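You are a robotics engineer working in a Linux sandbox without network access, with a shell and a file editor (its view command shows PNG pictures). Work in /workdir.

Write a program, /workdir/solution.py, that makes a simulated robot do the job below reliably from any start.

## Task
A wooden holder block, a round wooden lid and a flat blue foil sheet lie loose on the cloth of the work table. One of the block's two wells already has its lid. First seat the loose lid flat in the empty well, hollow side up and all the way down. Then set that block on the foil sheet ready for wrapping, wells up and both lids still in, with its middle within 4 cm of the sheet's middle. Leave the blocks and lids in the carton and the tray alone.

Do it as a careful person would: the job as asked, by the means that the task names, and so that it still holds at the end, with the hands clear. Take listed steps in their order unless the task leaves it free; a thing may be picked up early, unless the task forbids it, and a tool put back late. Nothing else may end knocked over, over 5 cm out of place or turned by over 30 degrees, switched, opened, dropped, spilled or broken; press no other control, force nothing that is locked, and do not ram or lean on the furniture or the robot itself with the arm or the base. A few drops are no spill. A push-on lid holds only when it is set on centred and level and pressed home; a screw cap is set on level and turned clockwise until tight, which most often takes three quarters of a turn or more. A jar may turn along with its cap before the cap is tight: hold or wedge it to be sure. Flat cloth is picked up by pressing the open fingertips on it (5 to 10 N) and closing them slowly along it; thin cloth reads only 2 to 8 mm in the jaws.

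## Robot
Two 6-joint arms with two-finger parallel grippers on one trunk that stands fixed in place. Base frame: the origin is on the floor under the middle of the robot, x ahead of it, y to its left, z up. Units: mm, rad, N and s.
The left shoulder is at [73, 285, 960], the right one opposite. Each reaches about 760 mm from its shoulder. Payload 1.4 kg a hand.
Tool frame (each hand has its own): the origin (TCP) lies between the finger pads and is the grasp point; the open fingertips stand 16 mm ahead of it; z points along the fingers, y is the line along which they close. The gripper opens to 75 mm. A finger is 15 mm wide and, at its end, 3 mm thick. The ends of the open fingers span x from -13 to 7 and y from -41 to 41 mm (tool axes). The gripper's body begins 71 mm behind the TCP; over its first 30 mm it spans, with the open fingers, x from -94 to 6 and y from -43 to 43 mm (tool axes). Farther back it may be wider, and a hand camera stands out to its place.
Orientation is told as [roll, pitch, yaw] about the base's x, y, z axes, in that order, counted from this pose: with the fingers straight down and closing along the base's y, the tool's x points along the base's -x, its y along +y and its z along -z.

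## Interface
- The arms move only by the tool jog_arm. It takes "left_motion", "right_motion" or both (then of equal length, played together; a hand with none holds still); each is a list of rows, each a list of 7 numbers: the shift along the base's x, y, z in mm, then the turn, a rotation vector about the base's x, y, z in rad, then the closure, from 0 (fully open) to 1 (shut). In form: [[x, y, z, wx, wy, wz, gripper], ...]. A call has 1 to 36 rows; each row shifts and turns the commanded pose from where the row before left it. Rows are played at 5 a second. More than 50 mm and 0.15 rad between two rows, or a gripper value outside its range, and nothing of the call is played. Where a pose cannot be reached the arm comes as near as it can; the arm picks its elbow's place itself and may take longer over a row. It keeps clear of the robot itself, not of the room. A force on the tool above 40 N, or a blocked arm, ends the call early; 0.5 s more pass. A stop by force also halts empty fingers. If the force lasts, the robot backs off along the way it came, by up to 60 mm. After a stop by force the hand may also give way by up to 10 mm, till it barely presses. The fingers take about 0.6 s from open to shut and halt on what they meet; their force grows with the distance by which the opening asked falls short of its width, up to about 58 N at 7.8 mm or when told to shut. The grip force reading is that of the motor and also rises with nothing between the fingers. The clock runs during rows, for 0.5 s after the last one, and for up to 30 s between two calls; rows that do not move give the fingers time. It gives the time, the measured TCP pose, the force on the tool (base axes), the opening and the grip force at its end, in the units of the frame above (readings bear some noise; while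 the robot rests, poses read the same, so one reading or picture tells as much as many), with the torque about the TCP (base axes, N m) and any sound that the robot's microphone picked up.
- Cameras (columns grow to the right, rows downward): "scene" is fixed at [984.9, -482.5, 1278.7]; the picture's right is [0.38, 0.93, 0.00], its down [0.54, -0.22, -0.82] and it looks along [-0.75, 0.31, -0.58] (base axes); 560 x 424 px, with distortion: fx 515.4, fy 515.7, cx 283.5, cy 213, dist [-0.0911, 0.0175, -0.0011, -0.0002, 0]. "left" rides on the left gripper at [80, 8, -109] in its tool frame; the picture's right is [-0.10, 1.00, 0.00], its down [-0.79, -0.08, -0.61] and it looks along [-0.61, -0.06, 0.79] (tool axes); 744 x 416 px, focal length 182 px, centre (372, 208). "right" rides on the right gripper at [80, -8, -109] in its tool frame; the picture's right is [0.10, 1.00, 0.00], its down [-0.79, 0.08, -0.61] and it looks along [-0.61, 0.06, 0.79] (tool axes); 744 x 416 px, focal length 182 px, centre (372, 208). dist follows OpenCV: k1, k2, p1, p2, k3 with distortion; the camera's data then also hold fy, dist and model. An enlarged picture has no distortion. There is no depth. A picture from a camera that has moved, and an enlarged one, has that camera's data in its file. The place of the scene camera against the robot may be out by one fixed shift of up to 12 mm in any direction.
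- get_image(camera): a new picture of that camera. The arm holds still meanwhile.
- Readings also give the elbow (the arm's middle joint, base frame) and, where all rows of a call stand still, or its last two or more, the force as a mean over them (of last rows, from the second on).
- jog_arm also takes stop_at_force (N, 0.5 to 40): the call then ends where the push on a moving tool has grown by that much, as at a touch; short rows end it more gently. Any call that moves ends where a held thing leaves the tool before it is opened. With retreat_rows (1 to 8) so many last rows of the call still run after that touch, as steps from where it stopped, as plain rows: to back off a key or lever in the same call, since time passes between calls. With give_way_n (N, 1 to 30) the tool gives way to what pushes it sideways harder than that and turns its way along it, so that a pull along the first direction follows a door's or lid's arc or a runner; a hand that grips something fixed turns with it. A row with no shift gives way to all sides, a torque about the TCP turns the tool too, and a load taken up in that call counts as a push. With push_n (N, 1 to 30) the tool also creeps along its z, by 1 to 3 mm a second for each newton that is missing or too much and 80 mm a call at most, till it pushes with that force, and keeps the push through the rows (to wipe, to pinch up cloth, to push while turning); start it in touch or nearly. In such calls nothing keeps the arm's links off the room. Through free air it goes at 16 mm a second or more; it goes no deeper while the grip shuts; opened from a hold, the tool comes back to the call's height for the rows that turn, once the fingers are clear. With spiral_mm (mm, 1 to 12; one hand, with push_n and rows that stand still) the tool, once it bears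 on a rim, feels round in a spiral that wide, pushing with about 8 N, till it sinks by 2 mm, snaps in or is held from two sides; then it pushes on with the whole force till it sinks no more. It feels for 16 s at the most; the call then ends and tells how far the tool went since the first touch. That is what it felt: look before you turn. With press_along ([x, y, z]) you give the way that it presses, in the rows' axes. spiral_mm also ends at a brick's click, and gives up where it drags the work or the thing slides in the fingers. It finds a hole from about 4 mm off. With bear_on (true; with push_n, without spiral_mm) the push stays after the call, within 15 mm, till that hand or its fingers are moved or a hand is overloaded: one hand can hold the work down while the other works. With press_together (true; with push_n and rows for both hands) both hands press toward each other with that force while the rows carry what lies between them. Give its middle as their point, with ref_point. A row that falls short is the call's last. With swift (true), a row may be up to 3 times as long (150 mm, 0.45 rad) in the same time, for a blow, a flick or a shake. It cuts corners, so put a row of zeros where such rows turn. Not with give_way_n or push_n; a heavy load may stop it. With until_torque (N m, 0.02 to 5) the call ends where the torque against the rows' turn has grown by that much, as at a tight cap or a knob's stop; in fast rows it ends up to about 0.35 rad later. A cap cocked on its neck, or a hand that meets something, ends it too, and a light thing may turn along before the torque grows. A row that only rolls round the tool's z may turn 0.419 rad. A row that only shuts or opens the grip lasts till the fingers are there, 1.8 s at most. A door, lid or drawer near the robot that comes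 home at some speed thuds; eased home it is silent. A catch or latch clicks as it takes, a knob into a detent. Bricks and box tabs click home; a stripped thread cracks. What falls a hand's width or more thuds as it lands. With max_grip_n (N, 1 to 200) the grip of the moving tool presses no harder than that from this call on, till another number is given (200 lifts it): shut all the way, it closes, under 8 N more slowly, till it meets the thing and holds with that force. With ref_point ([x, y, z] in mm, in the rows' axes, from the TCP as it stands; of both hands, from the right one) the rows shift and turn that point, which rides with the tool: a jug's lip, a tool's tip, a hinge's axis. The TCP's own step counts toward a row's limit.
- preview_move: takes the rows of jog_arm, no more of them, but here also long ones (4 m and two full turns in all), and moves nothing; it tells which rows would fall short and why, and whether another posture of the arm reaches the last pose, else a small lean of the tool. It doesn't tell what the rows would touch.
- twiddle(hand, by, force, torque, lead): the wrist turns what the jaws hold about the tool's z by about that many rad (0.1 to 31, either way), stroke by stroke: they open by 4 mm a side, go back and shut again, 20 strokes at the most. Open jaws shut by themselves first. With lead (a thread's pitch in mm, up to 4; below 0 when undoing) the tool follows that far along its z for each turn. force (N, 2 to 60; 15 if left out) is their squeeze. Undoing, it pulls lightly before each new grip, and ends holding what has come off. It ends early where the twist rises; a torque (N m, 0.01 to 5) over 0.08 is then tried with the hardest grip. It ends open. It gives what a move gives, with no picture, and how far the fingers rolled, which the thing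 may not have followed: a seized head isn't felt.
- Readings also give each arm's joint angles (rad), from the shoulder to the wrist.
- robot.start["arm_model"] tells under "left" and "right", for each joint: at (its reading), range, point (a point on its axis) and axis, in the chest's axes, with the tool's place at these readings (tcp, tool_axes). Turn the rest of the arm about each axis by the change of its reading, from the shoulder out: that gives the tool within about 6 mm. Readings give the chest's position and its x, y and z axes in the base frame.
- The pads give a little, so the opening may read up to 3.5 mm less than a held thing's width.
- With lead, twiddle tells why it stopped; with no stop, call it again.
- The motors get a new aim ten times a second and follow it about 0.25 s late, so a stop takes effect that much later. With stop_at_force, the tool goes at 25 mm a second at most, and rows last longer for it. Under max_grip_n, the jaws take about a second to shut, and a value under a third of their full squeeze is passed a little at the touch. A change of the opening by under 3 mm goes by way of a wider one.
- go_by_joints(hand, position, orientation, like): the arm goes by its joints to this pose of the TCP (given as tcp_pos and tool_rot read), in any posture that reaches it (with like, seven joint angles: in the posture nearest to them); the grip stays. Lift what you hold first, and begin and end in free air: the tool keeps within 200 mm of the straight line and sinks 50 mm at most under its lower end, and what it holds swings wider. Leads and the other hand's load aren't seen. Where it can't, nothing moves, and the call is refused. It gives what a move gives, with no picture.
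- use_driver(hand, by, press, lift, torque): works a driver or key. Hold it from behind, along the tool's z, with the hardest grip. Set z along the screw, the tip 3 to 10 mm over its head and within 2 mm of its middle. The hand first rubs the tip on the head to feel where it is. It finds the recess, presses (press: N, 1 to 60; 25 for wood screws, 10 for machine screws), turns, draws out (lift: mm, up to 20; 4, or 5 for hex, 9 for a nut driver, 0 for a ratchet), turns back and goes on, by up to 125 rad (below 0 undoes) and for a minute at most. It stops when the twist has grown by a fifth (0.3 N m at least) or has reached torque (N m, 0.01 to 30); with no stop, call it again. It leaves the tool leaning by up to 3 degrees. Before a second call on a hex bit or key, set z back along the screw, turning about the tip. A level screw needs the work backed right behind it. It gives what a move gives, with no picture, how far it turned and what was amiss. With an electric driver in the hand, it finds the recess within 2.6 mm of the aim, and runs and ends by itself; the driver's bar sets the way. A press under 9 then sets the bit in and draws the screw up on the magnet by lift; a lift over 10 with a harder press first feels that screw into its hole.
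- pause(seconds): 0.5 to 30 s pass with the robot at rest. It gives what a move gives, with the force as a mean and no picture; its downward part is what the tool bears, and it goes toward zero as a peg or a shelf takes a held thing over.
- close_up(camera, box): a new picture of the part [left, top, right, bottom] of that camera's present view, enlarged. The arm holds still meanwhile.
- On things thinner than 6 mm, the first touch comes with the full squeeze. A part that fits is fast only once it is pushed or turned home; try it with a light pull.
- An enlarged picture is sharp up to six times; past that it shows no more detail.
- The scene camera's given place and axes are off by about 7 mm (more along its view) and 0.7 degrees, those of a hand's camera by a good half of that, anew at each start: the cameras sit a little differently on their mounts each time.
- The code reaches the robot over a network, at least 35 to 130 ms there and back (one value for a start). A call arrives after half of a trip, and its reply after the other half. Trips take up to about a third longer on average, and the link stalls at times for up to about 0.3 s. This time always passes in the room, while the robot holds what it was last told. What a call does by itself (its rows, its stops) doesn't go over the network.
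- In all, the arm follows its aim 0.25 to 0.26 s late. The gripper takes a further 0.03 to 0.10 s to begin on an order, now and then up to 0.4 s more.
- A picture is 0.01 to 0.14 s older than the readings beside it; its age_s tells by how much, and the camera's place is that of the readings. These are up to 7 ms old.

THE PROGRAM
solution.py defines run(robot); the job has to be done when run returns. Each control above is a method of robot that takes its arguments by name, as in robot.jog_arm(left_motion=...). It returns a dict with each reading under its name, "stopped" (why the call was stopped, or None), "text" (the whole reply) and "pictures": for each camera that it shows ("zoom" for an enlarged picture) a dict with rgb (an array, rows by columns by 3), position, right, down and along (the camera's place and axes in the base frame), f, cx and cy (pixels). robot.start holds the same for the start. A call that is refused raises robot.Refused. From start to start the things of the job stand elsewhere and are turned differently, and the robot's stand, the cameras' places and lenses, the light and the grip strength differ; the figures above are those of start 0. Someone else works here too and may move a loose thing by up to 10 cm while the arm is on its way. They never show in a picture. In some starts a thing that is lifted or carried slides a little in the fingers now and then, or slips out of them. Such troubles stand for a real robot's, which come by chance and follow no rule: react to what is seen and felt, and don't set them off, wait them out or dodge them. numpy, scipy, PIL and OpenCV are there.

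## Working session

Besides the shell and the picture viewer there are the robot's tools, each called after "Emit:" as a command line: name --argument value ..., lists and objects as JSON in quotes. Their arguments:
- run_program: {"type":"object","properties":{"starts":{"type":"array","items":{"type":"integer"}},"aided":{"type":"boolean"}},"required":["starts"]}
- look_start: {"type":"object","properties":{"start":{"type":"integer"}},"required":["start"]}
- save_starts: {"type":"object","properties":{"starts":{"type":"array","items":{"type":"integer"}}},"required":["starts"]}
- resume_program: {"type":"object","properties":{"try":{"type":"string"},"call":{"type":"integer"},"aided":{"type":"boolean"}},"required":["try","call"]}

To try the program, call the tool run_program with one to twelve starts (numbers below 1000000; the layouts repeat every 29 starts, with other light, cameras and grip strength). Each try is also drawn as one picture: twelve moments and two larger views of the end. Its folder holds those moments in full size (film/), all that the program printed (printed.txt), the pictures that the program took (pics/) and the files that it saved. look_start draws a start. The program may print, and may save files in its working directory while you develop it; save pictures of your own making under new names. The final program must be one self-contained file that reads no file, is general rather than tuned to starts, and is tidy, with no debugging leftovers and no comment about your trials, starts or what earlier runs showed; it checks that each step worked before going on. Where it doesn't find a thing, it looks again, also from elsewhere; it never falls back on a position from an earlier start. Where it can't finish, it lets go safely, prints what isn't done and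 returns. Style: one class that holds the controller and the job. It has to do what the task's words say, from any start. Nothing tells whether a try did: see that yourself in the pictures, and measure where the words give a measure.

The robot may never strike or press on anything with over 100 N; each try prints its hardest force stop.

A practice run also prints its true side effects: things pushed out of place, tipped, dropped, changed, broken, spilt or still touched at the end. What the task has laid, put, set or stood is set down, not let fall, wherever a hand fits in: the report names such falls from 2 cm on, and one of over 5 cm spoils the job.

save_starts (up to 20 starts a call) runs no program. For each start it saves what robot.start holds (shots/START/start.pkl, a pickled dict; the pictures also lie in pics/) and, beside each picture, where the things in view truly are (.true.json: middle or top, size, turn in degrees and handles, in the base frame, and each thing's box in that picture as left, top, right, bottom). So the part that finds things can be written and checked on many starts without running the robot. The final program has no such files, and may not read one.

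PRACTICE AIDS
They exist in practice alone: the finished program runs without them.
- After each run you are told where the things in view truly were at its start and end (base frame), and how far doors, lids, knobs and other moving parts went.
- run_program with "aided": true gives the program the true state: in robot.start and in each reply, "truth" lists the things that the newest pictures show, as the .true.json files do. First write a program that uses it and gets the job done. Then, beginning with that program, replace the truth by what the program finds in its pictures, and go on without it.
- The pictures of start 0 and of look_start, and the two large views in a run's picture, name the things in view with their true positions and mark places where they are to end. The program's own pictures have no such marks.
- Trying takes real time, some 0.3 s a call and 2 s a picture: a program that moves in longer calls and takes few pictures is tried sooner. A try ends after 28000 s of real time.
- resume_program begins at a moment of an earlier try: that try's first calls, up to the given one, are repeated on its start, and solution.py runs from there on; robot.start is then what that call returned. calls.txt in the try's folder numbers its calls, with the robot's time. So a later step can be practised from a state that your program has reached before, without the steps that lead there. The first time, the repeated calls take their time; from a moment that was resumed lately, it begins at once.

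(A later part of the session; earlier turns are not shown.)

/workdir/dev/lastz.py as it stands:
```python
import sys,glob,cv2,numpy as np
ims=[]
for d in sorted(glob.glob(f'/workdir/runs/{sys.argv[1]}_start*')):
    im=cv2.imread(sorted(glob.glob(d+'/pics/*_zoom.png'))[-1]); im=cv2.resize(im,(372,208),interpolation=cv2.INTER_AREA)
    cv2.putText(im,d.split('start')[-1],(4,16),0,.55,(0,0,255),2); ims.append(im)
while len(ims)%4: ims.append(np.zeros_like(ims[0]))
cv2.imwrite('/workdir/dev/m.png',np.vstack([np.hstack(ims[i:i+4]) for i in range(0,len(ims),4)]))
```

View /workdir/dev/m.png

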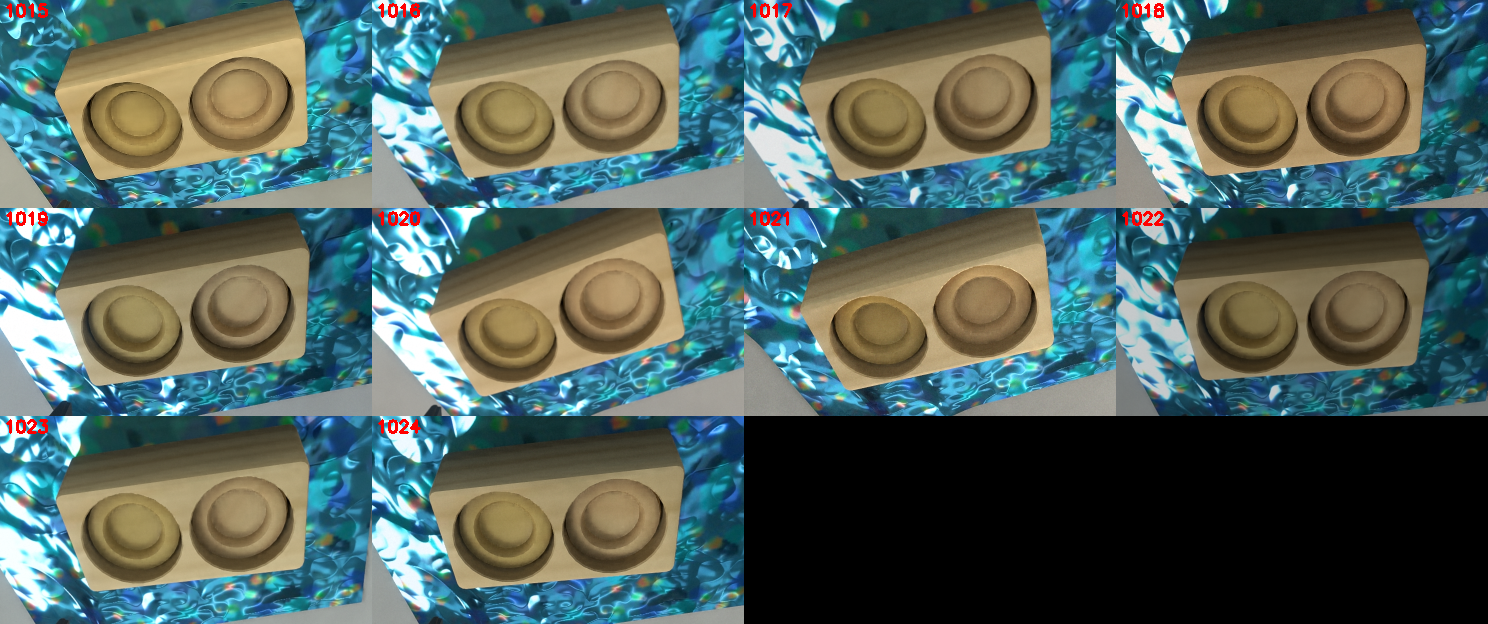

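Emit:
run_program --starts '[1025,1026,1027,1028,1029,1030,1031,1032,1033,1034]'

```text
start 1025: the program ran to its end; ended at 71 s after 86 calls; force stops 0; side effects: none; picture: runs/048_start1025/film.png
truly, at the start (base frame, mm): round wooden lid middle [474.0, -51.0, 725.0], turned -149.0 degrees; block top [515.0, -179.0, 735.0], turned -90.0 degrees; wooden holder block middle [515.0, -200.0, 736.0], turned -90.0 degrees; foil wrapping sheet middle [465.0, -390.0, 721.0], its own corners [[380.0, -305.0, 720.0], [391.0, -481.0, 722.0], [549.0, -475.0, 720.0], [540.0, -296.0, 720.0]], 100% lying open; round wooden lid middle [515.0, -222.0, 740.0], turned -90.0 degrees; long unfinished wooden box middle [695.0, 500.0, 749.0], turned -90.0 degrees; tape strip middle [636.0, -485.0, 786.0], turned -91.0 degrees; tape strip middle [635.0, -536.0, 786.0], turned -91.0 degrees; foil wrapping sheet middle [460.0, 750.0, 721.0], its own corners [[388.0, 845.0, 721.0], [375.0, 666.0, 720.0], [534.0, 655.0, 720.0], [545.0, 833.0, 721.0]], 100% lying open; low unfinished wooden box middle [774.0, 558.0, 806.0], turned -90.0 degrees; tape roll middle [710.0, -512.0, 782.0], turned to 0.0 degrees (shut 0.0, open 360.0)
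truly, at the end (base frame, mm): round wooden lid middle [467.0, -362.0, 741.0], turned -168.0 degrees; block top [466.0, -362.0, 735.0], turned -92.0 degrees; wooden holder block middle [465.0, -383.0, 737.0], turned -92.0 degrees; foil wrapping sheet middle [465.0, -390.0, 721.0], its own corners [[380.0, -305.0, 720.0], [391.0, -482.0, 722.0], [550.0, -475.0, 720.0], [540.0, -296.0, 720.0]], 100% lying open; round wooden lid middle [465.0, -405.0, 741.0], turned -92.0 degrees; tape strip middle [636.0, -485.0, 786.0], turned -91.0 degrees; tape strip middle [635.0, -536.0, 786.0], turned -91.0 degrees
truly, parts that move: tape roll turns from 0 (shut) to 360 (open) degrees: 0 at the start, 0 to 0 on the way, 0 at the end; gift box lid turns from 0 (shut) to 100 (open) degrees: -0 at the start, -0 to -0 on the way, -0 at the end; near storage box clip turns from 0 (shut) to 70 (open) degrees: 0 at the start, 0 to 0 on the way, 0 at the end
Done: both lids are seated and the block stands in the middle of the foil sheet.

start 1026: the program ran to its end; ended at 95 s after 96 calls; force stops 0; side effects: none; picture: runs/048_start1026/film.png
truly, at the start (base frame, mm): round wooden lid middle [552.0, -72.0, 725.0], turned 52.0 degrees; block top [565.0, -279.0, 735.0], turned -90.0 degrees; wooden holder block middle [565.0, -300.0, 736.0], turned -90.0 degrees; foil wrapping sheet middle [515.0, -490.0, 721.0], its own corners [[430.0, -405.0, 720.0], [441.0, -581.0, 722.0], [599.0, -575.0, 720.0], [590.0, -396.0, 720.0]], 100% lying open; foil wrapping sheet middle [510.0, 650.0, 721.0], its own corners [[438.0, 745.0, 721.0], [424.0, 566.0, 720.0], [584.0, 555.0, 720.0], [595.0, 733.0, 721.0]], 100% lying open; round wooden lid middle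 [565.0, -322.0, 740.0], turned -90.0 degrees; wooden holder block middle [735.0, 175.0, 741.0], turned -82.0 degrees; square unfinished wooden box middle [828.0, 358.0, 806.0], turned -90.0 degrees; low unfinished wooden box middle [824.0, 458.0, 806.0], turned -90.0 degrees
truly, at the end (base frame, mm): round wooden lid middle [516.0, -469.0, 741.0], turned 32.0 degrees; block top [516.0, -470.0, 735.0], turned -91.0 degrees; wooden holder block middle [516.0, -492.0, 737.0], turned -91.0 degrees; foil wrapping sheet middle [515.0, -490.0, 721.0], its own corners [[430.0, -405.0, 720.0], [441.0, -582.0, 721.0], [600.0, -575.0, 720.0], [590.0, -396.0, 720.0]], 100% lying open; round wooden lid middle [515.0, -514.0, 741.0], turned -91.0 degrees
truly, parts that move: tape roll turns from 0 (shut) to 360 (open) degrees: 0 at the start, 0 to 0 on the way, 0 at the end; gift box lid turns from 0 (shut) to 100 (open) degrees: -0 at the start, -0 to -0 on the way, -0 at the end
Done: both lids are seated and the block stands in the middle of the foil sheet.

start 1027: the program ran to its end; ended at 76 s after 82 calls; force stops 0; side effects: none; picture: runs/048_start1027/film.png
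truly, at the start (base frame, mm): round wooden lid middle [341.0, -72.0, 725.0], turned -13.0 degrees; block top [465.0, -229.0, 735.0], turned -90.0 degrees; wooden holder block middle [465.0, -250.0, 736.0], turned -90.0 degrees; foil wrapping sheet middle [415.0, -440.0, 721.0], its own corners [[330.0, -355.0, 720.0], [341.0, -531.0, 722.0], [499.0, -525.0, 720.0], [490.0, -346.0, 720.0]], 100% lying open; round wooden lid middle [465.0, -272.0, 740.0], turned -90.0 degrees; tape strip middle [586.0, -535.0, 786.0], turned -91.0 degrees; tape strip middle [585.0, -586.0, 786.0], turned -91.0 degrees; tape roll middle [660.0, -562.0, 782.0], turned to 0.0 degrees (shut 0.0, open 360.0); tape dispenser middle [666.0, -562.0, 756.0], turned -91.0 degrees; dusting rag middle [724.0, -294.0, 727.0], its own corners [[694.0, -341.0, 730.0], [671.0, -331.0, 722.0], [714.0, -273.0, 731.0], [701.0, -249.0, 721.0]], 32% lying open
truly, at the end (base frame, mm): round wooden lid middle [425.0, -424.0, 741.0], turned -43.0 degrees; block top [425.0, -424.0, 735.0], turned -92.0 degrees; wooden holder block middle [424.0, -445.0, 737.0], turned -92.0 degrees; foil wrapping sheet middle [415.0, -440.0, 721.0], its own corners [[331.0, -354.0, 720.0], [340.0, -532.0, 721.0], [499.0, -526.0, 720.0], [490.0, -346.0, 720.0]], 100% lying open; round wooden lid middle [423.0, -466.0, 741.0], turned -93.0 degrees; tape strip middle [586.0, -535.0, 786.0], turned -91.0 degrees; tape strip middle [585.0, -586.0, 786.0], turned -91.0 degrees
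truly, parts that move: tape roll turns from 0 (shut) to 360 (open) degrees: 0 at the start, 0 to 0 on the way, 0 at the end; gift box lid turns from 0 (shut) to 100 (open) degrees: -0 at the start, -0 to -0 on the way, -0 at the end; near storage box clip turns from 0 (shut) to 70 (open) degrees: 0 at the start, 0 to 0 on the way, 0 at the end
Done: both lids are seated and the block stands in the middle of the foil sheet.

start 1028: the program ran to its end; ended at 124 s after 148 calls; force stops 0; side effects: none; picture: runs/048_start1028/film.png
truly, at the start (base frame, mm): round wooden lid middle [467.0, -25.0, 725.0], turned -64.0 degrees; block top [565.0, -179.0, 735.0], turned -90.0 degrees; wooden holder block middle [565.0, -200.0, 736.0], turned -90.0 degrees; foil wrapping sheet middle [515.0, -390.0, 721.0], its own corners [[430.0, -305.0, 720.0], [441.0, -481.0, 722.0], [599.0, -475.0, 720.0], [590.0, -296.0, 720.0]], 100% lying open; round wooden lid middle [565.0, -222.0, 740.0], turned -90.0 degrees
truly, at the end (base frame, mm): round wooden lid middle [515.0, -367.0, 741.0], turned -82.0 degrees; block top [516.0, -367.0, 735.0], turned -92.0 degrees; wooden holder block middle [515.0, -389.0, 737.0], turned -92.0 degrees; foil wrapping sheet middle [515.0, -391.0, 721.0], its own corners [[430.0, -306.0, 720.0], [441.0, -483.0, 721.0], [600.0, -475.0, 720.0], [590.0, -297.0, 720.0]], 100% lying open; round wooden lid middle [514.0, -410.0, 741.0], turned -95.0 degrees
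truly, parts that move: tape roll turns from 0 (shut) to 360 (open) degrees: 0 at the start, 0 to 0 on the way, 0 at the end; gift box lid turns from 0 (shut) to 100 (open) degrees: -0 at the start, -0 to -0 on the way, -0 at the end; near storage box clip turns from 0 (shut) to 70 (open) degrees: 0 at the start, 0 to 0 on the way, 0 at the end
Setback: stopped in row 8 (right hand): the held thing left the tool; the commanded pose is now the measured one
Setback: stopped in row 10 (right hand): the held thing left the tool; the commanded pose is now the measured one
Done: both lids are seated and the block stands in the middle of the foil sheet.

start 1029: the program ran to its end; ended at 74 s after 86 calls; force stops 0; side effects: none; picture: runs/048_start1029/film.png
truly, at the start (base frame, mm): round wooden lid middle [554.0, 18.0, 725.0], turned -13.0 degrees; block top [565.0, -179.0, 735.0], turned -90.0 degrees; wooden holder block middle [565.0, -200.0, 736.0], turned -90.0 degrees; foil wrapping sheet middle [515.0, -390.0, 721.0], its own corners [[430.0, -305.0, 720.0], [441.0, -481.0, 722.0], [599.0, -475.0, 720.0], [590.0, -296.0, 720.0]], 100% lying open; round wooden lid middle [565.0, -222.0, 740.0], turned -90.0 degrees; tape strip middle [686.0, -485.0, 786.0], turned -91.0 degrees; foil wrapping sheet middle [510.0, 750.0, 721.0], its own corners [[438.0, 845.0, 721.0], [424.0, 666.0, 720.0], [584.0, 655.0, 720.0], [595.0, 833.0, 721.0]], 100% lying open; tape strip middle [686.0, -536.0, 786.0], turned -91.0 degrees; wooden holder block middle [735.0, 275.0, 741.0], turned -82.0 degrees
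truly, at the end (base frame, mm): round wooden lid middle [514.0, -355.0, 741.0], turned -37.0 degrees; block top [515.0, -355.0, 735.0], turned -93.0 degrees; wooden holder block middle [513.0, -377.0, 737.0], turned -93.0 degrees; foil wrapping sheet middle [515.0, -390.0, 721.0], its own corners [[430.0, -305.0, 720.0], [441.0, -482.0, 722.0], [600.0, -475.0, 720.0], [590.0, -296.0, 720.0]], 100% lying open; round wooden lid middle [513.0, -399.0, 741.0], turned -92.0 degrees
truly, parts that move: tape roll turns from 0 (shut) to 360 (open) degrees: 0 at the start, 0 to 0 on the way, 0 at the end; gift box lid turns from 0 (shut) to 100 (open) degrees: -0 at the start, -0 to -0 on the way, -0 at the end
Done: both lids are seated and the block stands in the middle of the foil sheet.

start 1030: the program ran to its end; ended at 80 s after 83 calls; force stops 0; side effects: none; picture: runs/048_start1030/film.png
truly, at the start (base frame, mm): round wooden lid middle [452.0, -179.0, 725.0], turned -106.0 degrees; block top [515.0, -179.0, 735.0], turned -90.0 degrees; wooden holder block middle [515.0, -200.0, 736.0], turned -90.0 degrees; foil wrapping sheet middle [465.0, -390.0, 721.0], its own corners [[380.0, -305.0, 720.0], [391.0, -481.0, 722.0], [549.0, -475.0, 720.0], [540.0, -296.0, 720.0]], 100% lying open; round wooden lid middle [515.0, -222.0, 740.0], turned -90.0 degrees; tape strip middle [636.0, -485.0, 786.0], turned -91.0 degrees; tape strip middle [636.0, -536.0, 786.0], turned -91.0 degrees; tape roll middle [710.0, -511.0, 782.0], turned to 0.0 degrees (shut 0.0, open 360.0); tape dispenser middle [716.0, -512.0, 756.0], turned -91.0 degrees; gift box lid middle [726.0, -643.0, 792.0], turned to -0.0 degrees (shut 0.0, open 100.0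); dusting rag middle [774.0, -244.0, 727.0], its own corners [[744.0, -291.0, 730.0], [721.0, -280.0, 722.0], [764.0, -223.0, 731.0], [751.0, -199.0, 721.0]], 32% lying open
truly, at the end (base frame, mm): round wooden lid middle [467.0, -358.0, 741.0], turned -107.0 degrees; block top [467.0, -359.0, 735.0], turned -91.0 degrees; wooden holder block middle [467.0, -380.0, 737.0], turned -91.0 degrees; foil wrapping sheet middle [465.0, -390.0, 721.0], its own corners [[380.0, -305.0, 720.0], [391.0, -482.0, 721.0], [550.0, -475.0, 720.0], [540.0, -296.0, 720.0]], 100% lying open; round wooden lid middle [466.0, -402.0, 741.0], turned -91.0 degrees; tape strip middle [636.0, -485.0, 786.0], turned -91.0 degrees; tape strip middle [636.0, -536.0, 786.0], turned -91.0 degrees
truly, parts that move: tape roll turns from 0 (shut) to 360 (open) degrees: 0 at the start, 0 to 0 on the way, 0 at the end; gift box lid turns from 0 (shut) to 100 (open) degrees: -0 at the start, -0 to -0 on the way, -0 at the end; near storage box clip turns from 0 (shut) to 70 (open) degrees: 0 at the start, 0 to 0 on the way, 0 at the end
Done: both lids are seated and the block stands in the middle of the foil sheet.

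start 1031: the program ran to its end; ended at 82 s after 88 calls; force stops 0; side effects: none; picture: runs/048_start1031/film.png
truly, at the start (base frame, mm): round wooden lid middle [554.0, -8.0, 725.0], turned 150.0 degrees; block top [515.0, -229.0, 735.0], turned -90.0 degrees; wooden holder block middle [515.0, -250.0, 736.0], turned -90.0 degrees; foil wrapping sheet middle [465.0, -440.0, 721.0], its own corners [[380.0, -355.0, 720.0], [391.0, -531.0, 722.0], [549.0, -525.0, 720.0], [540.0, -346.0, 720.0]], 100% lying open; round wooden lid middle [515.0, -272.0, 740.0], turned -90.0 degrees; long unfinished wooden box middle [695.0, 450.0, 749.0], turned -90.0 degrees; foil wrapping sheet middle [460.0, 700.0, 721.0], its own corners [[388.0, 795.0, 721.0], [374.0, 616.0, 720.0], [534.0, 605.0, 720.0], [545.0, 783.0, 721.0]], 100% lying open; wooden holder block middle [685.0, 225.0, 741.0], turned -82.0 degrees; square unfinished wooden box middle [778.0, 408.0, 806.0], turned -90.0 degrees; low unfinished wooden box middle [774.0, 508.0, 806.0], turned -90.0 degrees; square unfinished wooden box middle [778.0, 408.0, 751.0], turned -90.0 degrees; low unfinished wooden box middle [774.0, 508.0, 751.0], turned -90.0 degrees; wooden holder block middle [783.0, 311.0, 741.0], turned -178.0 degrees; wooden holder block middle [774.0, 265.0, 741.0], turned -179.0 degrees
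truly, at the end (base frame, mm): round wooden lid middle [466.0, -418.0, 741.0], turned 128.0 degrees; block top [466.0, -418.0, 735.0], turned -92.0 degrees; wooden holder block middle [465.0, -440.0, 737.0], turned -92.0 degrees; foil wrapping sheet middle [465.0, -442.0, 721.0], its own corners [[380.0, -357.0, 720.0], [392.0, -534.0, 721.0], [550.0, -525.0, 720.0], [540.0, -348.0, 720.0]], 100% lying open; round wooden lid middle [464.0, -461.0, 741.0], turned -94.0 degrees; tape strip middle [636.0, -535.0, 786.0], turned -91.0 degrees
truly, parts that move: tape roll turns from 0 (shut) to 360 (open) degrees: 0 at the start, 0 to 0 on the way, 0 at the end; gift box lid turns from 0 (shut) to 100 (open) degrees: -0 at the start, -0 to -0 on the way, -0 at the end; near storage box clip turns from 0 (shut) to 70 (open) degrees: 0 at the start, 0 to 0 on the way, 0 at the end
Done: both lids are seated and the block stands in the middle of the foil sheet.

start 1032: the program ran to its end; ended at 67 s after 78 calls; force stops 0; side effects: none; picture: runs/048_start1032/film.png
truly, at the start (base frame, mm): round wooden lid middle [455.0, -59.0, 725.0], turned 89.0 degrees; block top [515.0, -229.0, 735.0], turned -90.0 degrees; wooden holder block middle [515.0, -250.0, 736.0], turned -90.0 degrees; foil wrapping sheet middle [465.0, -440.0, 721.0], its own corners [[380.0, -355.0, 720.0], [391.0, -531.0, 722.0], [549.0, -525.0, 720.0], [540.0, -346.0, 720.0]], 100% lying open; round wooden lid middle [515.0, -272.0, 740.0], turned -90.0 degrees; tape strip middle [636.0, -535.0, 786.0], turned -91.0 degrees; foil wrapping sheet middle [460.0, 700.0, 721.0], its own corners [[388.0, 795.0, 721.0], [375.0, 616.0, 720.0], [534.0, 605.0, 720.0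], [545.0, 783.0, 721.0]], 100% lying open; long unfinished wooden box middle [695.0, 450.0, 749.0], turned -90.0 degrees; tape strip middle [635.0, -586.0, 786.0], turned -91.0 degrees; wooden holder block middle [685.0, 225.0, 741.0], turned -82.0 degrees
truly, at the end (base frame, mm): round wooden lid middle [462.0, -418.0, 741.0], turned 66.0 degrees; block top [462.0, -418.0, 735.0], turned -92.0 degrees; wooden holder block middle [462.0, -440.0, 737.0], turned -92.0 degrees; foil wrapping sheet middle [465.0, -440.0, 721.0], its own corners [[380.0, -355.0, 720.0], [390.0, -532.0, 722.0], [550.0, -525.0, 720.0], [540.0, -346.0, 720.0]], 100% lying open; round wooden lid middle [462.0, -461.0, 741.0], turned -92.0 degrees; tape strip middle [636.0, -535.0, 786.0], turned -91.0 degrees
truly, parts that move: tape roll turns from 0 (shut) to 360 (open) degrees: 0 at the start, 0 to 0 on the way, 0 at the end; gift box lid turns from 0 (shut) to 100 (open) degrees: -0 at the start, -0 to -0 on the way, -0 at the end
Done: both lids are seated and the block stands in the middle of the foil sheet.

start 1033: the program ran to its end; ended at 69 s after 79 calls; force stops 0; side effects: none; picture: runs/048_start1033/film.png
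truly, at the start (base frame, mm): round wooden lid middle [473.0, -7.0, 725.0], turned -121.0 degrees; block top [465.0, -229.0, 735.0], turned -90.0 degrees; wooden holder block middle [465.0, -250.0, 736.0], turned -90.0 degrees; foil wrapping sheet middle [415.0, -440.0, 721.0], its own corners [[330.0, -355.0, 720.0], [341.0, -531.0, 722.0], [499.0, -525.0, 720.0], [490.0, -346.0, 720.0]], 100% lying open; round wooden lid middle [465.0, -272.0, 740.0], turned -90.0 degrees; long unfinished wooden box middle [645.0, 450.0, 749.0], turned -90.0 degrees; wooden holder block middle [635.0, 225.0, 741.0], turned -82.0 degrees; square unfinished wooden box middle [728.0, 408.0, 806.0], turned -90.0 degrees; low unfinished wooden box middle [724.0, 508.0, 806.0], turned -90.0 degrees; square unfinished wooden box middle [728.0, 408.0, 751.0], turned -90.0 degrees; foil wrapping sheet middle [410.0, 700.0, 721.0], its own corners [[338.0, 795.0, 721.0], [324.0, 616.0, 720.0], [484.0, 605.0, 720.0], [495.0, 783.0, 721.0]], 100% lying open; wooden holder block middle [733.0, 311.0, 741.0], turned -178.0 degrees; wooden holder block middle [724.0, 265.0, 741.0], turned -179.0 degrees; low unfinished wooden box middle [724.0, 508.0, 751.0], turned -90.0 degrees; wooden holder block middle [707.0, 143.0, 761.0], turned -167.0 degrees; unfinished wooden box middle [802.0, 507.0, 823.0], turned -90.0 degrees
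truly, at the end (base frame, mm): round wooden lid middle [421.0, -411.0, 741.0], turned -147.0 degrees; block top [420.0, -411.0, 735.0], turned -90.0 degrees; wooden holder block middle [420.0, -433.0, 737.0], turned -90.0 degrees; foil wrapping sheet middle [415.0, -440.0, 721.0], its own corners [[331.0, -355.0, 720.0], [341.0, -532.0, 721.0], [500.0, -525.0, 720.0], [490.0, -346.0, 720.0]], 100% lying open; round wooden lid middle [420.0, -455.0, 741.0], turned -89.0 degrees; wooden holder block middle [635.0, 225.0, 741.0], turned -82.0 degrees; long unfinished wooden box middle [645.0, 450.0, 749.0], turned -90.0 degrees
truly, parts that move: tape roll turns from 0 (shut) to 360 (open) degrees: 0 at the start, 0 to 0 on the way, 0 at the end; gift box lid turns from 0 (shut) to 100 (open) degrees: -0 at the start, -0 to -0 on the way, -0 at the end; near storage box clip turns from 0 (shut) to 70 (open) degrees: 0 at the start, 0 to 0 on the way, 0 at the end
Done: both lids are seated and the block stands in the middle of the foil sheet.

start 1034: the program ran to its end; ended at 96 s after 104 calls; force stops 0; side effects: none; picture: runs/048_start1034/film.png
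truly, at the start (base frame, mm): round wooden lid middle [439.0, -20.0, 725.0], turned -121.0 degrees; block top [465.0, -229.0, 735.0], turned -90.0 degrees; wooden holder block middle [465.0, -250.0, 736.0], turned -90.0 degrees; foil wrapping sheet middle [415.0, -440.0, 721.0], its own corners [[330.0, -355.0, 720.0], [341.0, -531.0, 722.0], [499.0, -525.0, 720.0], [490.0, -346.0, 720.0]], 100% lying open; round wooden lid middle [465.0, -272.0, 740.0], turned -90.0 degrees; tape strip middle [586.0, -535.0, 786.0], turned -91.0 degrees; long unfinished wooden box middle [645.0, 450.0, 749.0], turned -90.0 degrees; tape strip middle [585.0, -586.0, 786.0], turned -91.0 degrees; wooden holder block middle [635.0, 225.0, 741.0], turned -82.0 degrees; square unfinished wooden box middle [728.0, 408.0, 806.0], turned -90.0 degrees; tape roll middle [660.0, -562.0, 782.0], turned to 0.0 degrees (shut 0.0, open 360.0); low unfinished wooden box middle [724.0, 508.0, 806.0], turned -90.0 degrees; square unfinished wooden box middle [728.0, 408.0, 751.0], turned -90.0 degrees; tape dispenser middle [666.0, -562.0, 756.0], turned -91.0 degrees; foil wrapping sheet middle [410.0, 700.0, 721.0], its own corners [[338.0, 795.0, 721.0], [325.0, 616.0, 720.0], [484.0, 605.0, 720.0], [495.0, 783.0, 721.0]], 100% lying open; low unfinished wooden box middle [724.0, 508.0, 751.0], turned -90.0 degrees
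truly, at the end (base frame, mm): round wooden lid middle [417.0, -417.0, 741.0], turned -151.0 degrees; block top [417.0, -416.0, 735.0], turned -91.0 degrees; wooden holder block middle [416.0, -438.0, 737.0], turned -91.0 degrees; foil wrapping sheet middle [415.0, -440.0, 721.0], its own corners [[330.0, -355.0, 720.0], [341.0, -532.0, 721.0], [500.0, -525.0, 720.0], [490.0, -346.0, 720.0]], 100% lying open; round wooden lid middle [417.0, -459.0, 741.0], turned -91.0 degrees; tape strip middle [586.0, -535.0, 786.0], turned -91.0 degrees; wooden holder block middle [635.0, 225.0, 741.0], turned -82.0 degrees; tape strip middle [585.0, -586.0, 786.0], turned -91.0 degrees; long unfinished wooden box middle [645.0, 450.0, 749.0], turned -90.0 degrees
truly, parts that move: tape roll turns from 0 (shut) to 360 (open) degrees: 0 at the start, 0 to 0 on the way, 0 at the end; gift box lid turns from 0 (shut) to 100 (open) degrees: -0 at the start, -0 to -0 on the way, -0 at the end; near storage box clip turns from 0 (shut) to 70 (open) degrees: 0 at the start, 0 to 0 on the way, 0 at the end
Setback: the lid is no longer where it was seen
Done: both lids are seated and the block stands in the middle of the foil sheet.
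```

```bash
cd /workdir && md5sum solution.py runs/047_start1015/solution.py runs/048_start1034/solution.py && ls runs | tail -12
```

```text
307c0b261edbd54760b9d22e72ecd85f  solution.py
307c0b261edbd54760b9d22e72ecd85f  runs/047_start1015/solution.py
307c0b261edbd54760b9d22e72ecd85f  runs/048_start1034/solution.py
047_start1023
047_start1024
048_start1025
048_start1026
048_start1027
048_start1028
048_start1029
048_start1030
048_start1031
048_start1032
048_start1033
048_start1034
```

Emit:
run_program --starts '[1035,1036,1037,1038,1039,1040,1041,1042,1043]'

```text
start 1035: the program ran to its end; ended at 83 s after 90 calls; force stops 0; side effects: none; picture: runs/049_start1035/film.png
truly, at the start (base frame, mm): round wooden lid middle [545.0, 49.0, 725.0], turned 86.0 degrees; block top [515.0, -179.0, 735.0], turned -90.0 degrees; wooden holder block middle [515.0, -200.0, 736.0], turned -90.0 degrees; foil wrapping sheet middle [465.0, -390.0, 721.0], its own corners [[380.0, -305.0, 720.0], [391.0, -481.0, 722.0], [549.0, -475.0, 720.0], [540.0, -296.0, 720.0]], 100% lying open; round wooden lid middle [515.0, -222.0, 740.0], turned -90.0 degrees; wooden holder block middle [685.0, 275.0, 741.0], turned -82.0 degrees; foil wrapping sheet middle [460.0, 750.0, 721.0], its own corners [[388.0, 845.0, 721.0], [375.0, 666.0, 720.0], [534.0, 655.0, 720.0], [545.0, 833.0, 721.0]], 100% lying open; square unfinished wooden box middle [778.0, 458.0, 806.0], turned -90.0 degrees; low unfinished wooden box middle [774.0, 558.0, 806.0], turned -90.0 degrees; square unfinished wooden box middle [778.0, 458.0, 751.0], turned -90.0 degrees; wooden holder block middle [783.0, 361.0, 741.0], turned -178.0 degrees; wooden holder block middle [774.0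, 315.0, 741.0], turned -179.0 degrees; low unfinished wooden box middle [774.0, 558.0, 751.0], turned -90.0 degrees
truly, at the end (base frame, mm): round wooden lid middle [463.0, -360.0, 741.0], turned 72.0 degrees; block top [463.0, -360.0, 735.0], turned -90.0 degrees; wooden holder block middle [463.0, -382.0, 737.0], turned -90.0 degrees; foil wrapping sheet middle [465.0, -390.0, 721.0], its own corners [[380.0, -305.0, 720.0], [391.0, -482.0, 722.0], [550.0, -475.0, 720.0], [540.0, -296.0, 720.0]], 100% lying open; round wooden lid middle [463.0, -403.0, 741.0], turned -89.0 degrees; tape strip middle [636.0, -485.0, 786.0], turned -91.0 degrees; tape strip middle [635.0, -536.0, 786.0], turned -91.0 degrees
truly, parts that move: tape roll turns from 0 (shut) to 360 (open) degrees: 0 at the start, 0 to 0 on the way, 0 at the end; gift box lid turns from 0 (shut) to 100 (open) degrees: -0 at the start, -0 to -0 on the way, -0 at the end
Done: both lids are seated and the block stands in the middle of the foil sheet.

start 1036: the program ran to its end; ended at 125 s after 140 calls; force stops 0; side effects: none; picture: runs/049_start1036/film.png
truly, at the start (base frame, mm): round wooden lid middle [349.0, -135.0, 725.0], turned 63.0 degrees; block top [465.0, -229.0, 735.0], turned -90.0 degrees; wooden holder block middle [465.0, -250.0, 736.0], turned -90.0 degrees; foil wrapping sheet middle [415.0, -440.0, 721.0], its own corners [[330.0, -355.0, 720.0], [341.0, -531.0, 722.0], [499.0, -525.0, 720.0], [490.0, -346.0, 720.0]], 100% lying open; round wooden lid middle [465.0, -272.0, 740.0], turned -90.0 degrees; tape strip middle [586.0, -535.0, 786.0], turned -91.0 degrees; tape strip middle [585.0, -586.0, 786.0], turned -91.0 degrees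; tape roll middle [660.0, -562.0, 782.0], turned to 0.0 degrees (shut 0.0, open 360.0); tape dispenser middle [666.0, -562.0, 756.0], turned -91.0 degrees
truly, at the end (base frame, mm): round wooden lid middle [420.0, -417.0, 741.0], turned 42.0 degrees; block top [420.0, -417.0, 735.0], turned -92.0 degrees; wooden holder block middle [419.0, -438.0, 737.0], turned -92.0 degrees; foil wrapping sheet middle [415.0, -440.0, 721.0], its own corners [[330.0, -355.0, 720.0], [340.0, -532.0, 721.0], [499.0, -526.0, 720.0], [490.0, -346.0, 720.0]], 100% lying open; round wooden lid middle [418.0, -460.0, 741.0], turned -91.0 degrees; tape strip middle [586.0, -535.0, 786.0], turned -91.0 degrees; wooden holder block middle [635.0, 225.0, 741.0], turned -82.0 degrees; tape strip middle [585.0, -586.0, 786.0], turned -91.0 degrees
truly, parts that move: tape roll turns from 0 (shut) to 360 (open) degrees: 0 at the start, 0 to 0 on the way, 0 at the end; gift box lid turns from 0 (shut) to 100 (open) degrees: -0 at the start, -0 to -0 on the way, -0 at the end; near storage box clip turns from 0 (shut) to 70 (open) degrees: 0 at the start, 0 to 0 on the way, 0 at the end
Setback: stopped in row 8 (right hand): the held thing left the tool; the commanded pose is now the measured one
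Setback: stopped in row 5 (right hand): the held thing left the tool; the commanded pose is now the measured one
Done: both lids are seated and the block stands in the middle of the foil sheet.

start 1037: the program ran to its end; ended at 81 s after 83 calls; force stops 0; side effects: none; picture: runs/049_start1037/film.png
truly, at the start (base frame, mm): round wooden lid middle [474.0, -94.0, 725.0], turned 59.0 degrees; block top [565.0, -229.0, 735.0], turned -90.0 degrees; wooden holder block middle [565.0, -250.0, 736.0], turned -90.0 degrees; foil wrapping sheet middle [515.0, -440.0, 721.0], its own corners [[430.0, -355.0, 720.0], [441.0, -531.0, 722.0], [599.0, -525.0, 720.0], [590.0, -346.0, 720.0]], 100% lying open; round wooden lid middle [565.0, -272.0, 740.0], turned -90.0 degrees; tape strip middle [686.0, -535.0, 786.0], turned -91.0 degrees; tape strip middle [685.0, -586.0, 786.0], turned -91.0 degrees
truly, at the end (base frame, mm): round wooden lid middle [521.0, -420.0, 741.0], turned 44.0 degrees; block top [521.0, -421.0, 735.0], turned -94.0 degrees; wooden holder block middle [520.0, -442.0, 737.0], turned -94.0 degrees; foil wrapping sheet middle [515.0, -440.0, 721.0], its own corners [[430.0, -355.0, 720.0], [441.0, -532.0, 721.0], [600.0, -526.0, 720.0], [590.0, -346.0, 720.0]], 100% lying open; round wooden lid middle [518.0, -463.0, 741.0], turned -94.0 degrees
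truly, parts that move: tape roll turns from 0 (shut) to 360 (open) degrees: 0 at the start, 0 to 0 on the way, 0 at the end; gift box lid turns from 0 (shut) to 100 (open) degrees: -0 at the start, -0 to -0 on the way, -0 at the end; near storage box clip turns from 0 (shut) to 70 (open) degrees: 0 at the start, 0 to 0 on the way, 0 at the end
Done: both lids are seated and the block stands in the middle of the foil sheet.

start 1038: the program ran to its end; ended at 76 s after 86 calls; force stops 0; side effects: none; picture: runs/049_start1038/film.png
truly, at the start (base frame, mm): round wooden lid middle [471.0, -118.0, 725.0], turned -141.0 degrees; block top [515.0, -229.0, 735.0], turned -90.0 degrees; wooden holder block middle [515.0, -250.0, 736.0], turned -90.0 degrees; foil wrapping sheet middle [465.0, -440.0, 721.0], its own corners [[380.0, -355.0, 720.0], [391.0, -531.0, 722.0], [549.0, -525.0, 720.0], [540.0, -346.0, 720.0]], 100% lying open; round wooden lid middle [515.0, -272.0, 740.0], turned -90.0 degrees; tape strip middle [636.0, -535.0, 786.0], turned -91.0 degrees
truly, at the end (base frame, mm): round wooden lid middle [467.0, -410.0, 741.0], turned -158.0 degrees; block top [467.0, -410.0, 735.0], turned -93.0 degrees; wooden holder block middle [466.0, -431.0, 737.0], turned -93.0 degrees; foil wrapping sheet middle [465.0, -440.0, 721.0], its own corners [[380.0, -355.0, 720.0], [391.0, -532.0, 721.0], [550.0, -525.0, 720.0], [540.0, -346.0, 720.0]], 100% lying open; round wooden lid middle [465.0, -453.0, 741.0], turned -93.0 degrees; tape strip middle [636.0, -535.0, 786.0], turned -91.0 degrees
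truly, parts that move: tape roll turns from 0 (shut) to 360 (open) degrees: 0 at the start, 0 to 0 on the way, 0 at the end; gift box lid turns from 0 (shut) to 100 (open) degrees: -0 at the start, -0 to -0 on the way, -0 at the end; near storage box clip turns from 0 (shut) to 70 (open) degrees: 0 at the start, 0 to 0 on the way, 0 at the end
Done: both lids are seated and the block stands in the middle of the foil sheet.

start 1039: the program ran to its end; ended at 73 s after 87 calls; force stops 0; side effects: none; picture: runs/049_start1039/film.png
truly, at the start (base frame, mm): round wooden lid middle [409.0, -168.0, 725.0], turned -176.0 degrees; block top [465.0, -229.0, 735.0], turned -90.0 degrees; wooden holder block middle [465.0, -250.0, 736.0], turned -90.0 degrees; foil wrapping sheet middle [415.0, -440.0, 721.0], its own corners [[330.0, -355.0, 720.0], [341.0, -531.0, 722.0], [499.0, -525.0, 720.0], [490.0, -346.0, 720.0]], 100% lying open; round wooden lid middle [465.0, -272.0, 740.0], turned -90.0 degrees
truly, at the end (base frame, mm): round wooden lid middle [421.0, -412.0, 741.0], turned 172.0 degrees; block top [420.0, -413.0, 735.0], turned -91.0 degrees; wooden holder block middle [420.0, -434.0, 737.0], turned -91.0 degrees; foil wrapping sheet middle [415.0, -440.0, 721.0], its own corners [[330.0, -355.0, 720.0], [341.0, -532.0, 721.0], [500.0, -525.0, 720.0], [490.0, -346.0, 720.0]], 100% lying open; round wooden lid middle [419.0, -455.0, 741.0], turned -92.0 degrees; tape strip middle [586.0, -535.0, 786.0], turned -91.0 degrees; tape strip middle [586.0, -586.0, 786.0], turned -91.0 degrees
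truly, parts that move: tape roll turns from 0 (shut) to 360 (open) degrees: 0 at the start, 0 to 0 on the way, 0 at the end; gift box lid turns from 0 (shut) to 100 (open) degrees: -0 at the start, -0 to -0 on the way, -0 at the end; near storage box clip turns from 0 (shut) to 70 (open) degrees: 0 at the start, 0 to 0 on the way, 0 at the end
Done: both lids are seated and the block stands in the middle of the foil sheet.

start 1040: the program ran to its end; ended at 77 s after 85 calls; force stops 0; side effects: none; picture: runs/049_start1040/film.png
truly, at the start (base frame, mm): round wooden lid middle [609.0, -82.0, 725.0], turned -91.0 degrees; block top [565.0, -229.0, 735.0], turned -90.0 degrees; wooden holder block middle [565.0, -250.0, 736.0], turned -90.0 degrees; foil wrapping sheet middle [515.0, -440.0, 721.0], its own corners [[430.0, -355.0, 720.0], [441.0, -531.0, 722.0], [599.0, -525.0, 720.0], [590.0, -346.0, 720.0]], 100% lying open; round wooden lid middle [565.0, -272.0, 740.0], turned -90.0 degrees; foil wrapping sheet middle [510.0, 700.0, 721.0], its own corners [[438.0, 795.0, 721.0], [424.0, 616.0, 720.0], [584.0, 605.0, 720.0], [595.0, 783.0, 721.0]], 100% lying open; wooden holder block middle [735.0, 225.0, 741.0], turned -82.0 degrees; square unfinished wooden box middle [828.0, 408.0, 806.0], turned -90.0 degrees
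truly, at the end (base frame, mm): round wooden lid middle [517.0, -408.0, 741.0], turned -104.0 degrees; block top [518.0, -408.0, 735.0], turned -92.0 degrees; wooden holder block middle [517.0, -430.0, 737.0], turned -92.0 degrees; foil wrapping sheet middle [515.0, -440.0, 721.0], its own corners [[430.0, -355.0, 720.0], [441.0, -532.0, 722.0], [600.0, -525.0, 720.0], [590.0, -346.0, 720.0]], 100% lying open; round wooden lid middle [515.0, -451.0, 741.0], turned -93.0 degrees
truly, parts that move: tape roll turns from 0 (shut) to 360 (open) degrees: 0 at the start, 0 to 0 on the way, 0 at the end; gift box lid turns from 0 (shut) to 100 (open) degrees: -0 at the start, -0 to -0 on the way, -0 at the end; near storage box clip turns from 0 (shut) to 70 (open) degrees: 0 at the start, 0 to 0 on the way, 0 at the end
Done: both lids are seated and the block stands in the middle of the foil sheet.

start 1041: the program ran to its end; ended at 65 s after 75 calls; force stops 0; side effects: none; picture: runs/049_start1041/film.png
truly, at the start (base frame, mm): round wooden lid middle [543.0, -198.0, 725.0], turned 57.0 degrees; block top [465.0, -229.0, 735.0], turned -90.0 degrees; wooden holder block middle [465.0, -250.0, 736.0], turned -90.0 degrees; foil wrapping sheet middle [415.0, -440.0, 721.0], its own corners [[330.0, -355.0, 720.0], [341.0, -531.0, 722.0], [499.0, -525.0, 720.0], [490.0, -346.0, 720.0]], 100% lying open; round wooden lid middle [465.0, -272.0, 740.0], turned -90.0 degrees; long unfinished wooden box middle [645.0, 450.0, 749.0], turned -90.0 degrees; wooden holder block middle [635.0, 225.0, 741.0], turned -82.0 degrees; square unfinished wooden box middle [728.0, 408.0, 806.0], turned -90.0 degrees; low unfinished wooden box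 middle [724.0, 508.0, 806.0], turned -90.0 degrees; square unfinished wooden box middle [728.0, 408.0, 751.0], turned -90.0 degrees; tape strip middle [586.0, -535.0, 786.0], turned -91.0 degrees; wooden holder block middle [733.0, 311.0, 741.0], turned -178.0 degrees; wooden holder block middle [724.0, 265.0, 741.0], turned -179.0 degrees; low unfinished wooden box middle [724.0, 508.0, 751.0], turned -90.0 degrees; foil wrapping sheet middle [410.0, 700.0, 721.0], its own corners [[338.0, 795.0, 721.0], [325.0, 616.0, 720.0], [484.0, 605.0, 720.0], [495.0, 783.0, 721.0]], 100% lying open; tape strip middle [585.0, -586.0, 786.0], turned -91.0 degrees
truly, at the end (base frame, mm): round wooden lid middle [417.0, -416.0, 741.0], turned 55.0 degrees; block top [417.0, -416.0, 735.0], turned -91.0 degrees; wooden holder block middle [416.0, -438.0, 737.0], turned -91.0 degrees; foil wrapping sheet middle [415.0, -440.0, 721.0], its own corners [[330.0, -355.0, 720.0], [341.0, -532.0, 721.0], [500.0, -526.0, 720.0], [490.0, -346.0, 720.0]], 100% lying open; round wooden lid middle [416.0, -459.0, 741.0], turned -91.0 degrees; tape strip middle [586.0, -535.0, 786.0], turned -91.0 degrees; wooden holder block middle [635.0, 225.0, 741.0], turned -82.0 degrees; tape strip middle [585.0, -586.0, 786.0], turned -91.0 degrees; long unfinished wooden box middle [645.0, 450.0, 749.0], turned -90.0 degrees
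truly, parts that move: tape roll turns from 0 (shut) to 360 (open) degrees: 0 at the start, 0 to 0 on the way, 0 at the end; gift box lid turns from 0 (shut) to 100 (open) degrees: -0 at the start, -0 to -0 on the way, -0 at the end
Done: both lids are seated and the block stands in the middle of the foil sheet.

start 1042: the program ran to its end; ended at 72 s after 81 calls; force stops 0; side effects: none; picture: runs/049_start1042/film.png
truly, at the start (base frame, mm): round wooden lid middle [596.0, -80.0, 725.0], turned 176.0 degrees; block top [565.0, -179.0, 735.0], turned -90.0 degrees; wooden holder block middle [565.0, -200.0, 736.0], turned -90.0 degrees; foil wrapping sheet middle [515.0, -390.0, 721.0], its own corners [[430.0, -305.0, 720.0], [441.0, -481.0, 722.0], [599.0, -475.0, 720.0], [590.0, -296.0, 720.0]], 100% lying open; round wooden lid middle [565.0, -222.0, 740.0], turned -90.0 degrees; long unfinished wooden box middle [745.0, 500.0, 749.0], turned -90.0 degrees; foil wrapping sheet middle [510.0, 750.0, 721.0], its own corners [[438.0, 845.0, 721.0], [425.0, 666.0, 720.0], [584.0, 655.0, 720.0], [595.0, 833.0, 721.0]], 100% lying open; wooden holder block middle [735.0, 275.0, 741.0], turned -82.0 degrees
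truly, at the end (base frame, mm): round wooden lid middle [517.0, -356.0, 741.0], turned 163.0 degrees; block top [518.0, -356.0, 735.0], turned -91.0 degrees; wooden holder block middle [517.0, -378.0, 737.0], turned -91.0 degrees; foil wrapping sheet middle [515.0, -390.0, 721.0], its own corners [[430.0, -305.0, 720.0], [440.0, -482.0, 722.0], [599.0, -475.0, 720.0], [590.0, -296.0, 720.0]], 100% lying open; round wooden lid middle [517.0, -399.0, 741.0], turned -92.0 degrees
truly, parts that move: tape roll turns from 0 (shut) to 360 (open) degrees: 0 at the start, 0 to 0 on the way, 0 at the end; gift box lid turns from 0 (shut) to 100 (open) degrees: -0 at the start, -0 to -0 on the way, -0 at the end; near storage box clip turns from 0 (shut) to 70 (open) degrees: 0 at the start, 0 to 0 on the way, 0 at the end
Done: both lids are seated and the block stands in the middle of the foil sheet.

start 1043: the program ran to its end; ended at 75 s after 81 calls; force stops 0; side effects: none; picture: runs/049_start1043/film.png
truly, at the start (base frame, mm): round wooden lid middle [417.0, -130.0, 725.0], turned -88.0 degrees; block top [565.0, -229.0, 735.0], turned -90.0 degrees; wooden holder block middle [565.0, -250.0, 736.0], turned -90.0 degrees; foil wrapping sheet middle [515.0, -440.0, 721.0], its own corners [[430.0, -355.0, 720.0], [441.0, -531.0, 722.0], [599.0, -525.0, 720.0], [590.0, -346.0, 720.0]], 100% lying open; round wooden lid middle [565.0, -272.0, 740.0], turned -90.0 degrees; long unfinished wooden box middle [745.0, 450.0, 749.0], turned -90.0 degrees; foil wrapping sheet middle [510.0, 700.0, 721.0], its own corners [[438.0, 795.0, 721.0], [425.0, 616.0, 720.0], [584.0, 605.0, 720.0], [595.0, 783.0, 721.0]], 100% lying open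; wooden holder block middle [735.0, 225.0, 741.0], turned -82.0 degrees; square unfinished wooden box middle [828.0, 408.0, 806.0], turned -90.0 degrees
truly, at the end (base frame, mm): round wooden lid middle [522.0, -413.0, 741.0], turned -104.0 degrees; block top [522.0, -412.0, 735.0], turned -91.0 degrees; wooden holder block middle [522.0, -434.0, 737.0], turned -91.0 degrees; foil wrapping sheet middle [515.0, -440.0, 721.0], its own corners [[430.0, -355.0, 720.0], [441.0, -532.0, 721.0], [600.0, -525.0, 720.0], [590.0, -346.0, 720.0]], 100% lying open; round wooden lid middle [522.0, -455.0, 741.0], turned -91.0 degrees
truly, parts that move: tape roll turns from 0 (shut) to 360 (open) degrees: 0 at the start, 0 to 0 on the way, 0 at the end; gift box lid turns from 0 (shut) to 100 (open) degrees: -0 at the start, -0 to -0 on the way, -0 at the end; near storage box clip turns from 0 (shut) to 70 (open) degrees: 0 at the start, 0 to 0 on the way, 0 at the end
Done: both lids are seated and the block stands in the middle of the foil sheet.
```

```bash
cd /workdir && python3 dev/lastz.py '04[89]' && cp dev/m.png dev/ends.png && python3 - <<'E'
import glob,cv2,numpy as np
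rows=[]
for s in (1023,1034,1028,1036):
    d=glob.glob(f'/workdir/runs/04?_start{s}')[0]
    fs=sorted(glob.glob(d+'/pics/*_scene.png'))[2:]
    print(s,[f.split('/')[-1] for f in fs])
    ims=[]
    for f in fs[:6]:
        im=cv2.imread(f)[190:400,80:440].copy(); im=cv2.resize(im,(300,175),interpolation=cv2.INTER_AREA)
        cv2.putText(im,f'{s} {f.split("/")[-1][:3]}',(4,16),0,.5,(0,0,255),2); ims.append(im)
    while len(ims)<6: ims.append(np.zeros_like(ims[0]))
    rows.append(np.hstack(ims))
cv2.imwrite('/workdir/dev/setbacks.png',np.vstack(rows))
E
grep -n -i -E "truth|open\(|pickle|dbg|#D|import |trial|start [0-9]" solution.py; md5sum solution.py runs/049_start1043/solution.py
```

```text
1023 ['011_scene.png', '028_scene.png', '084_scene.png']
1034 ['010_scene.png', '025_scene.png', '081_scene.png']
1028 ['011_scene.png', '055_scene.png', '083_scene.png', '089_scene.png', '123_scene.png']
1036 ['011_scene.png', '052_scene.png', '076_scene.png', '086_scene.png', '108_scene.png', '117_scene.png']
7:from types import SimpleNamespace as Record
9:import cv2
10:import numpy as np
11:from scipy.spatial.transform import Rotation
307c0b261edbd54760b9d22e72ecd85f  solution.py
307c0b261edbd54760b9d22e72ecd85f  runs/049_start1043/solution.py
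```

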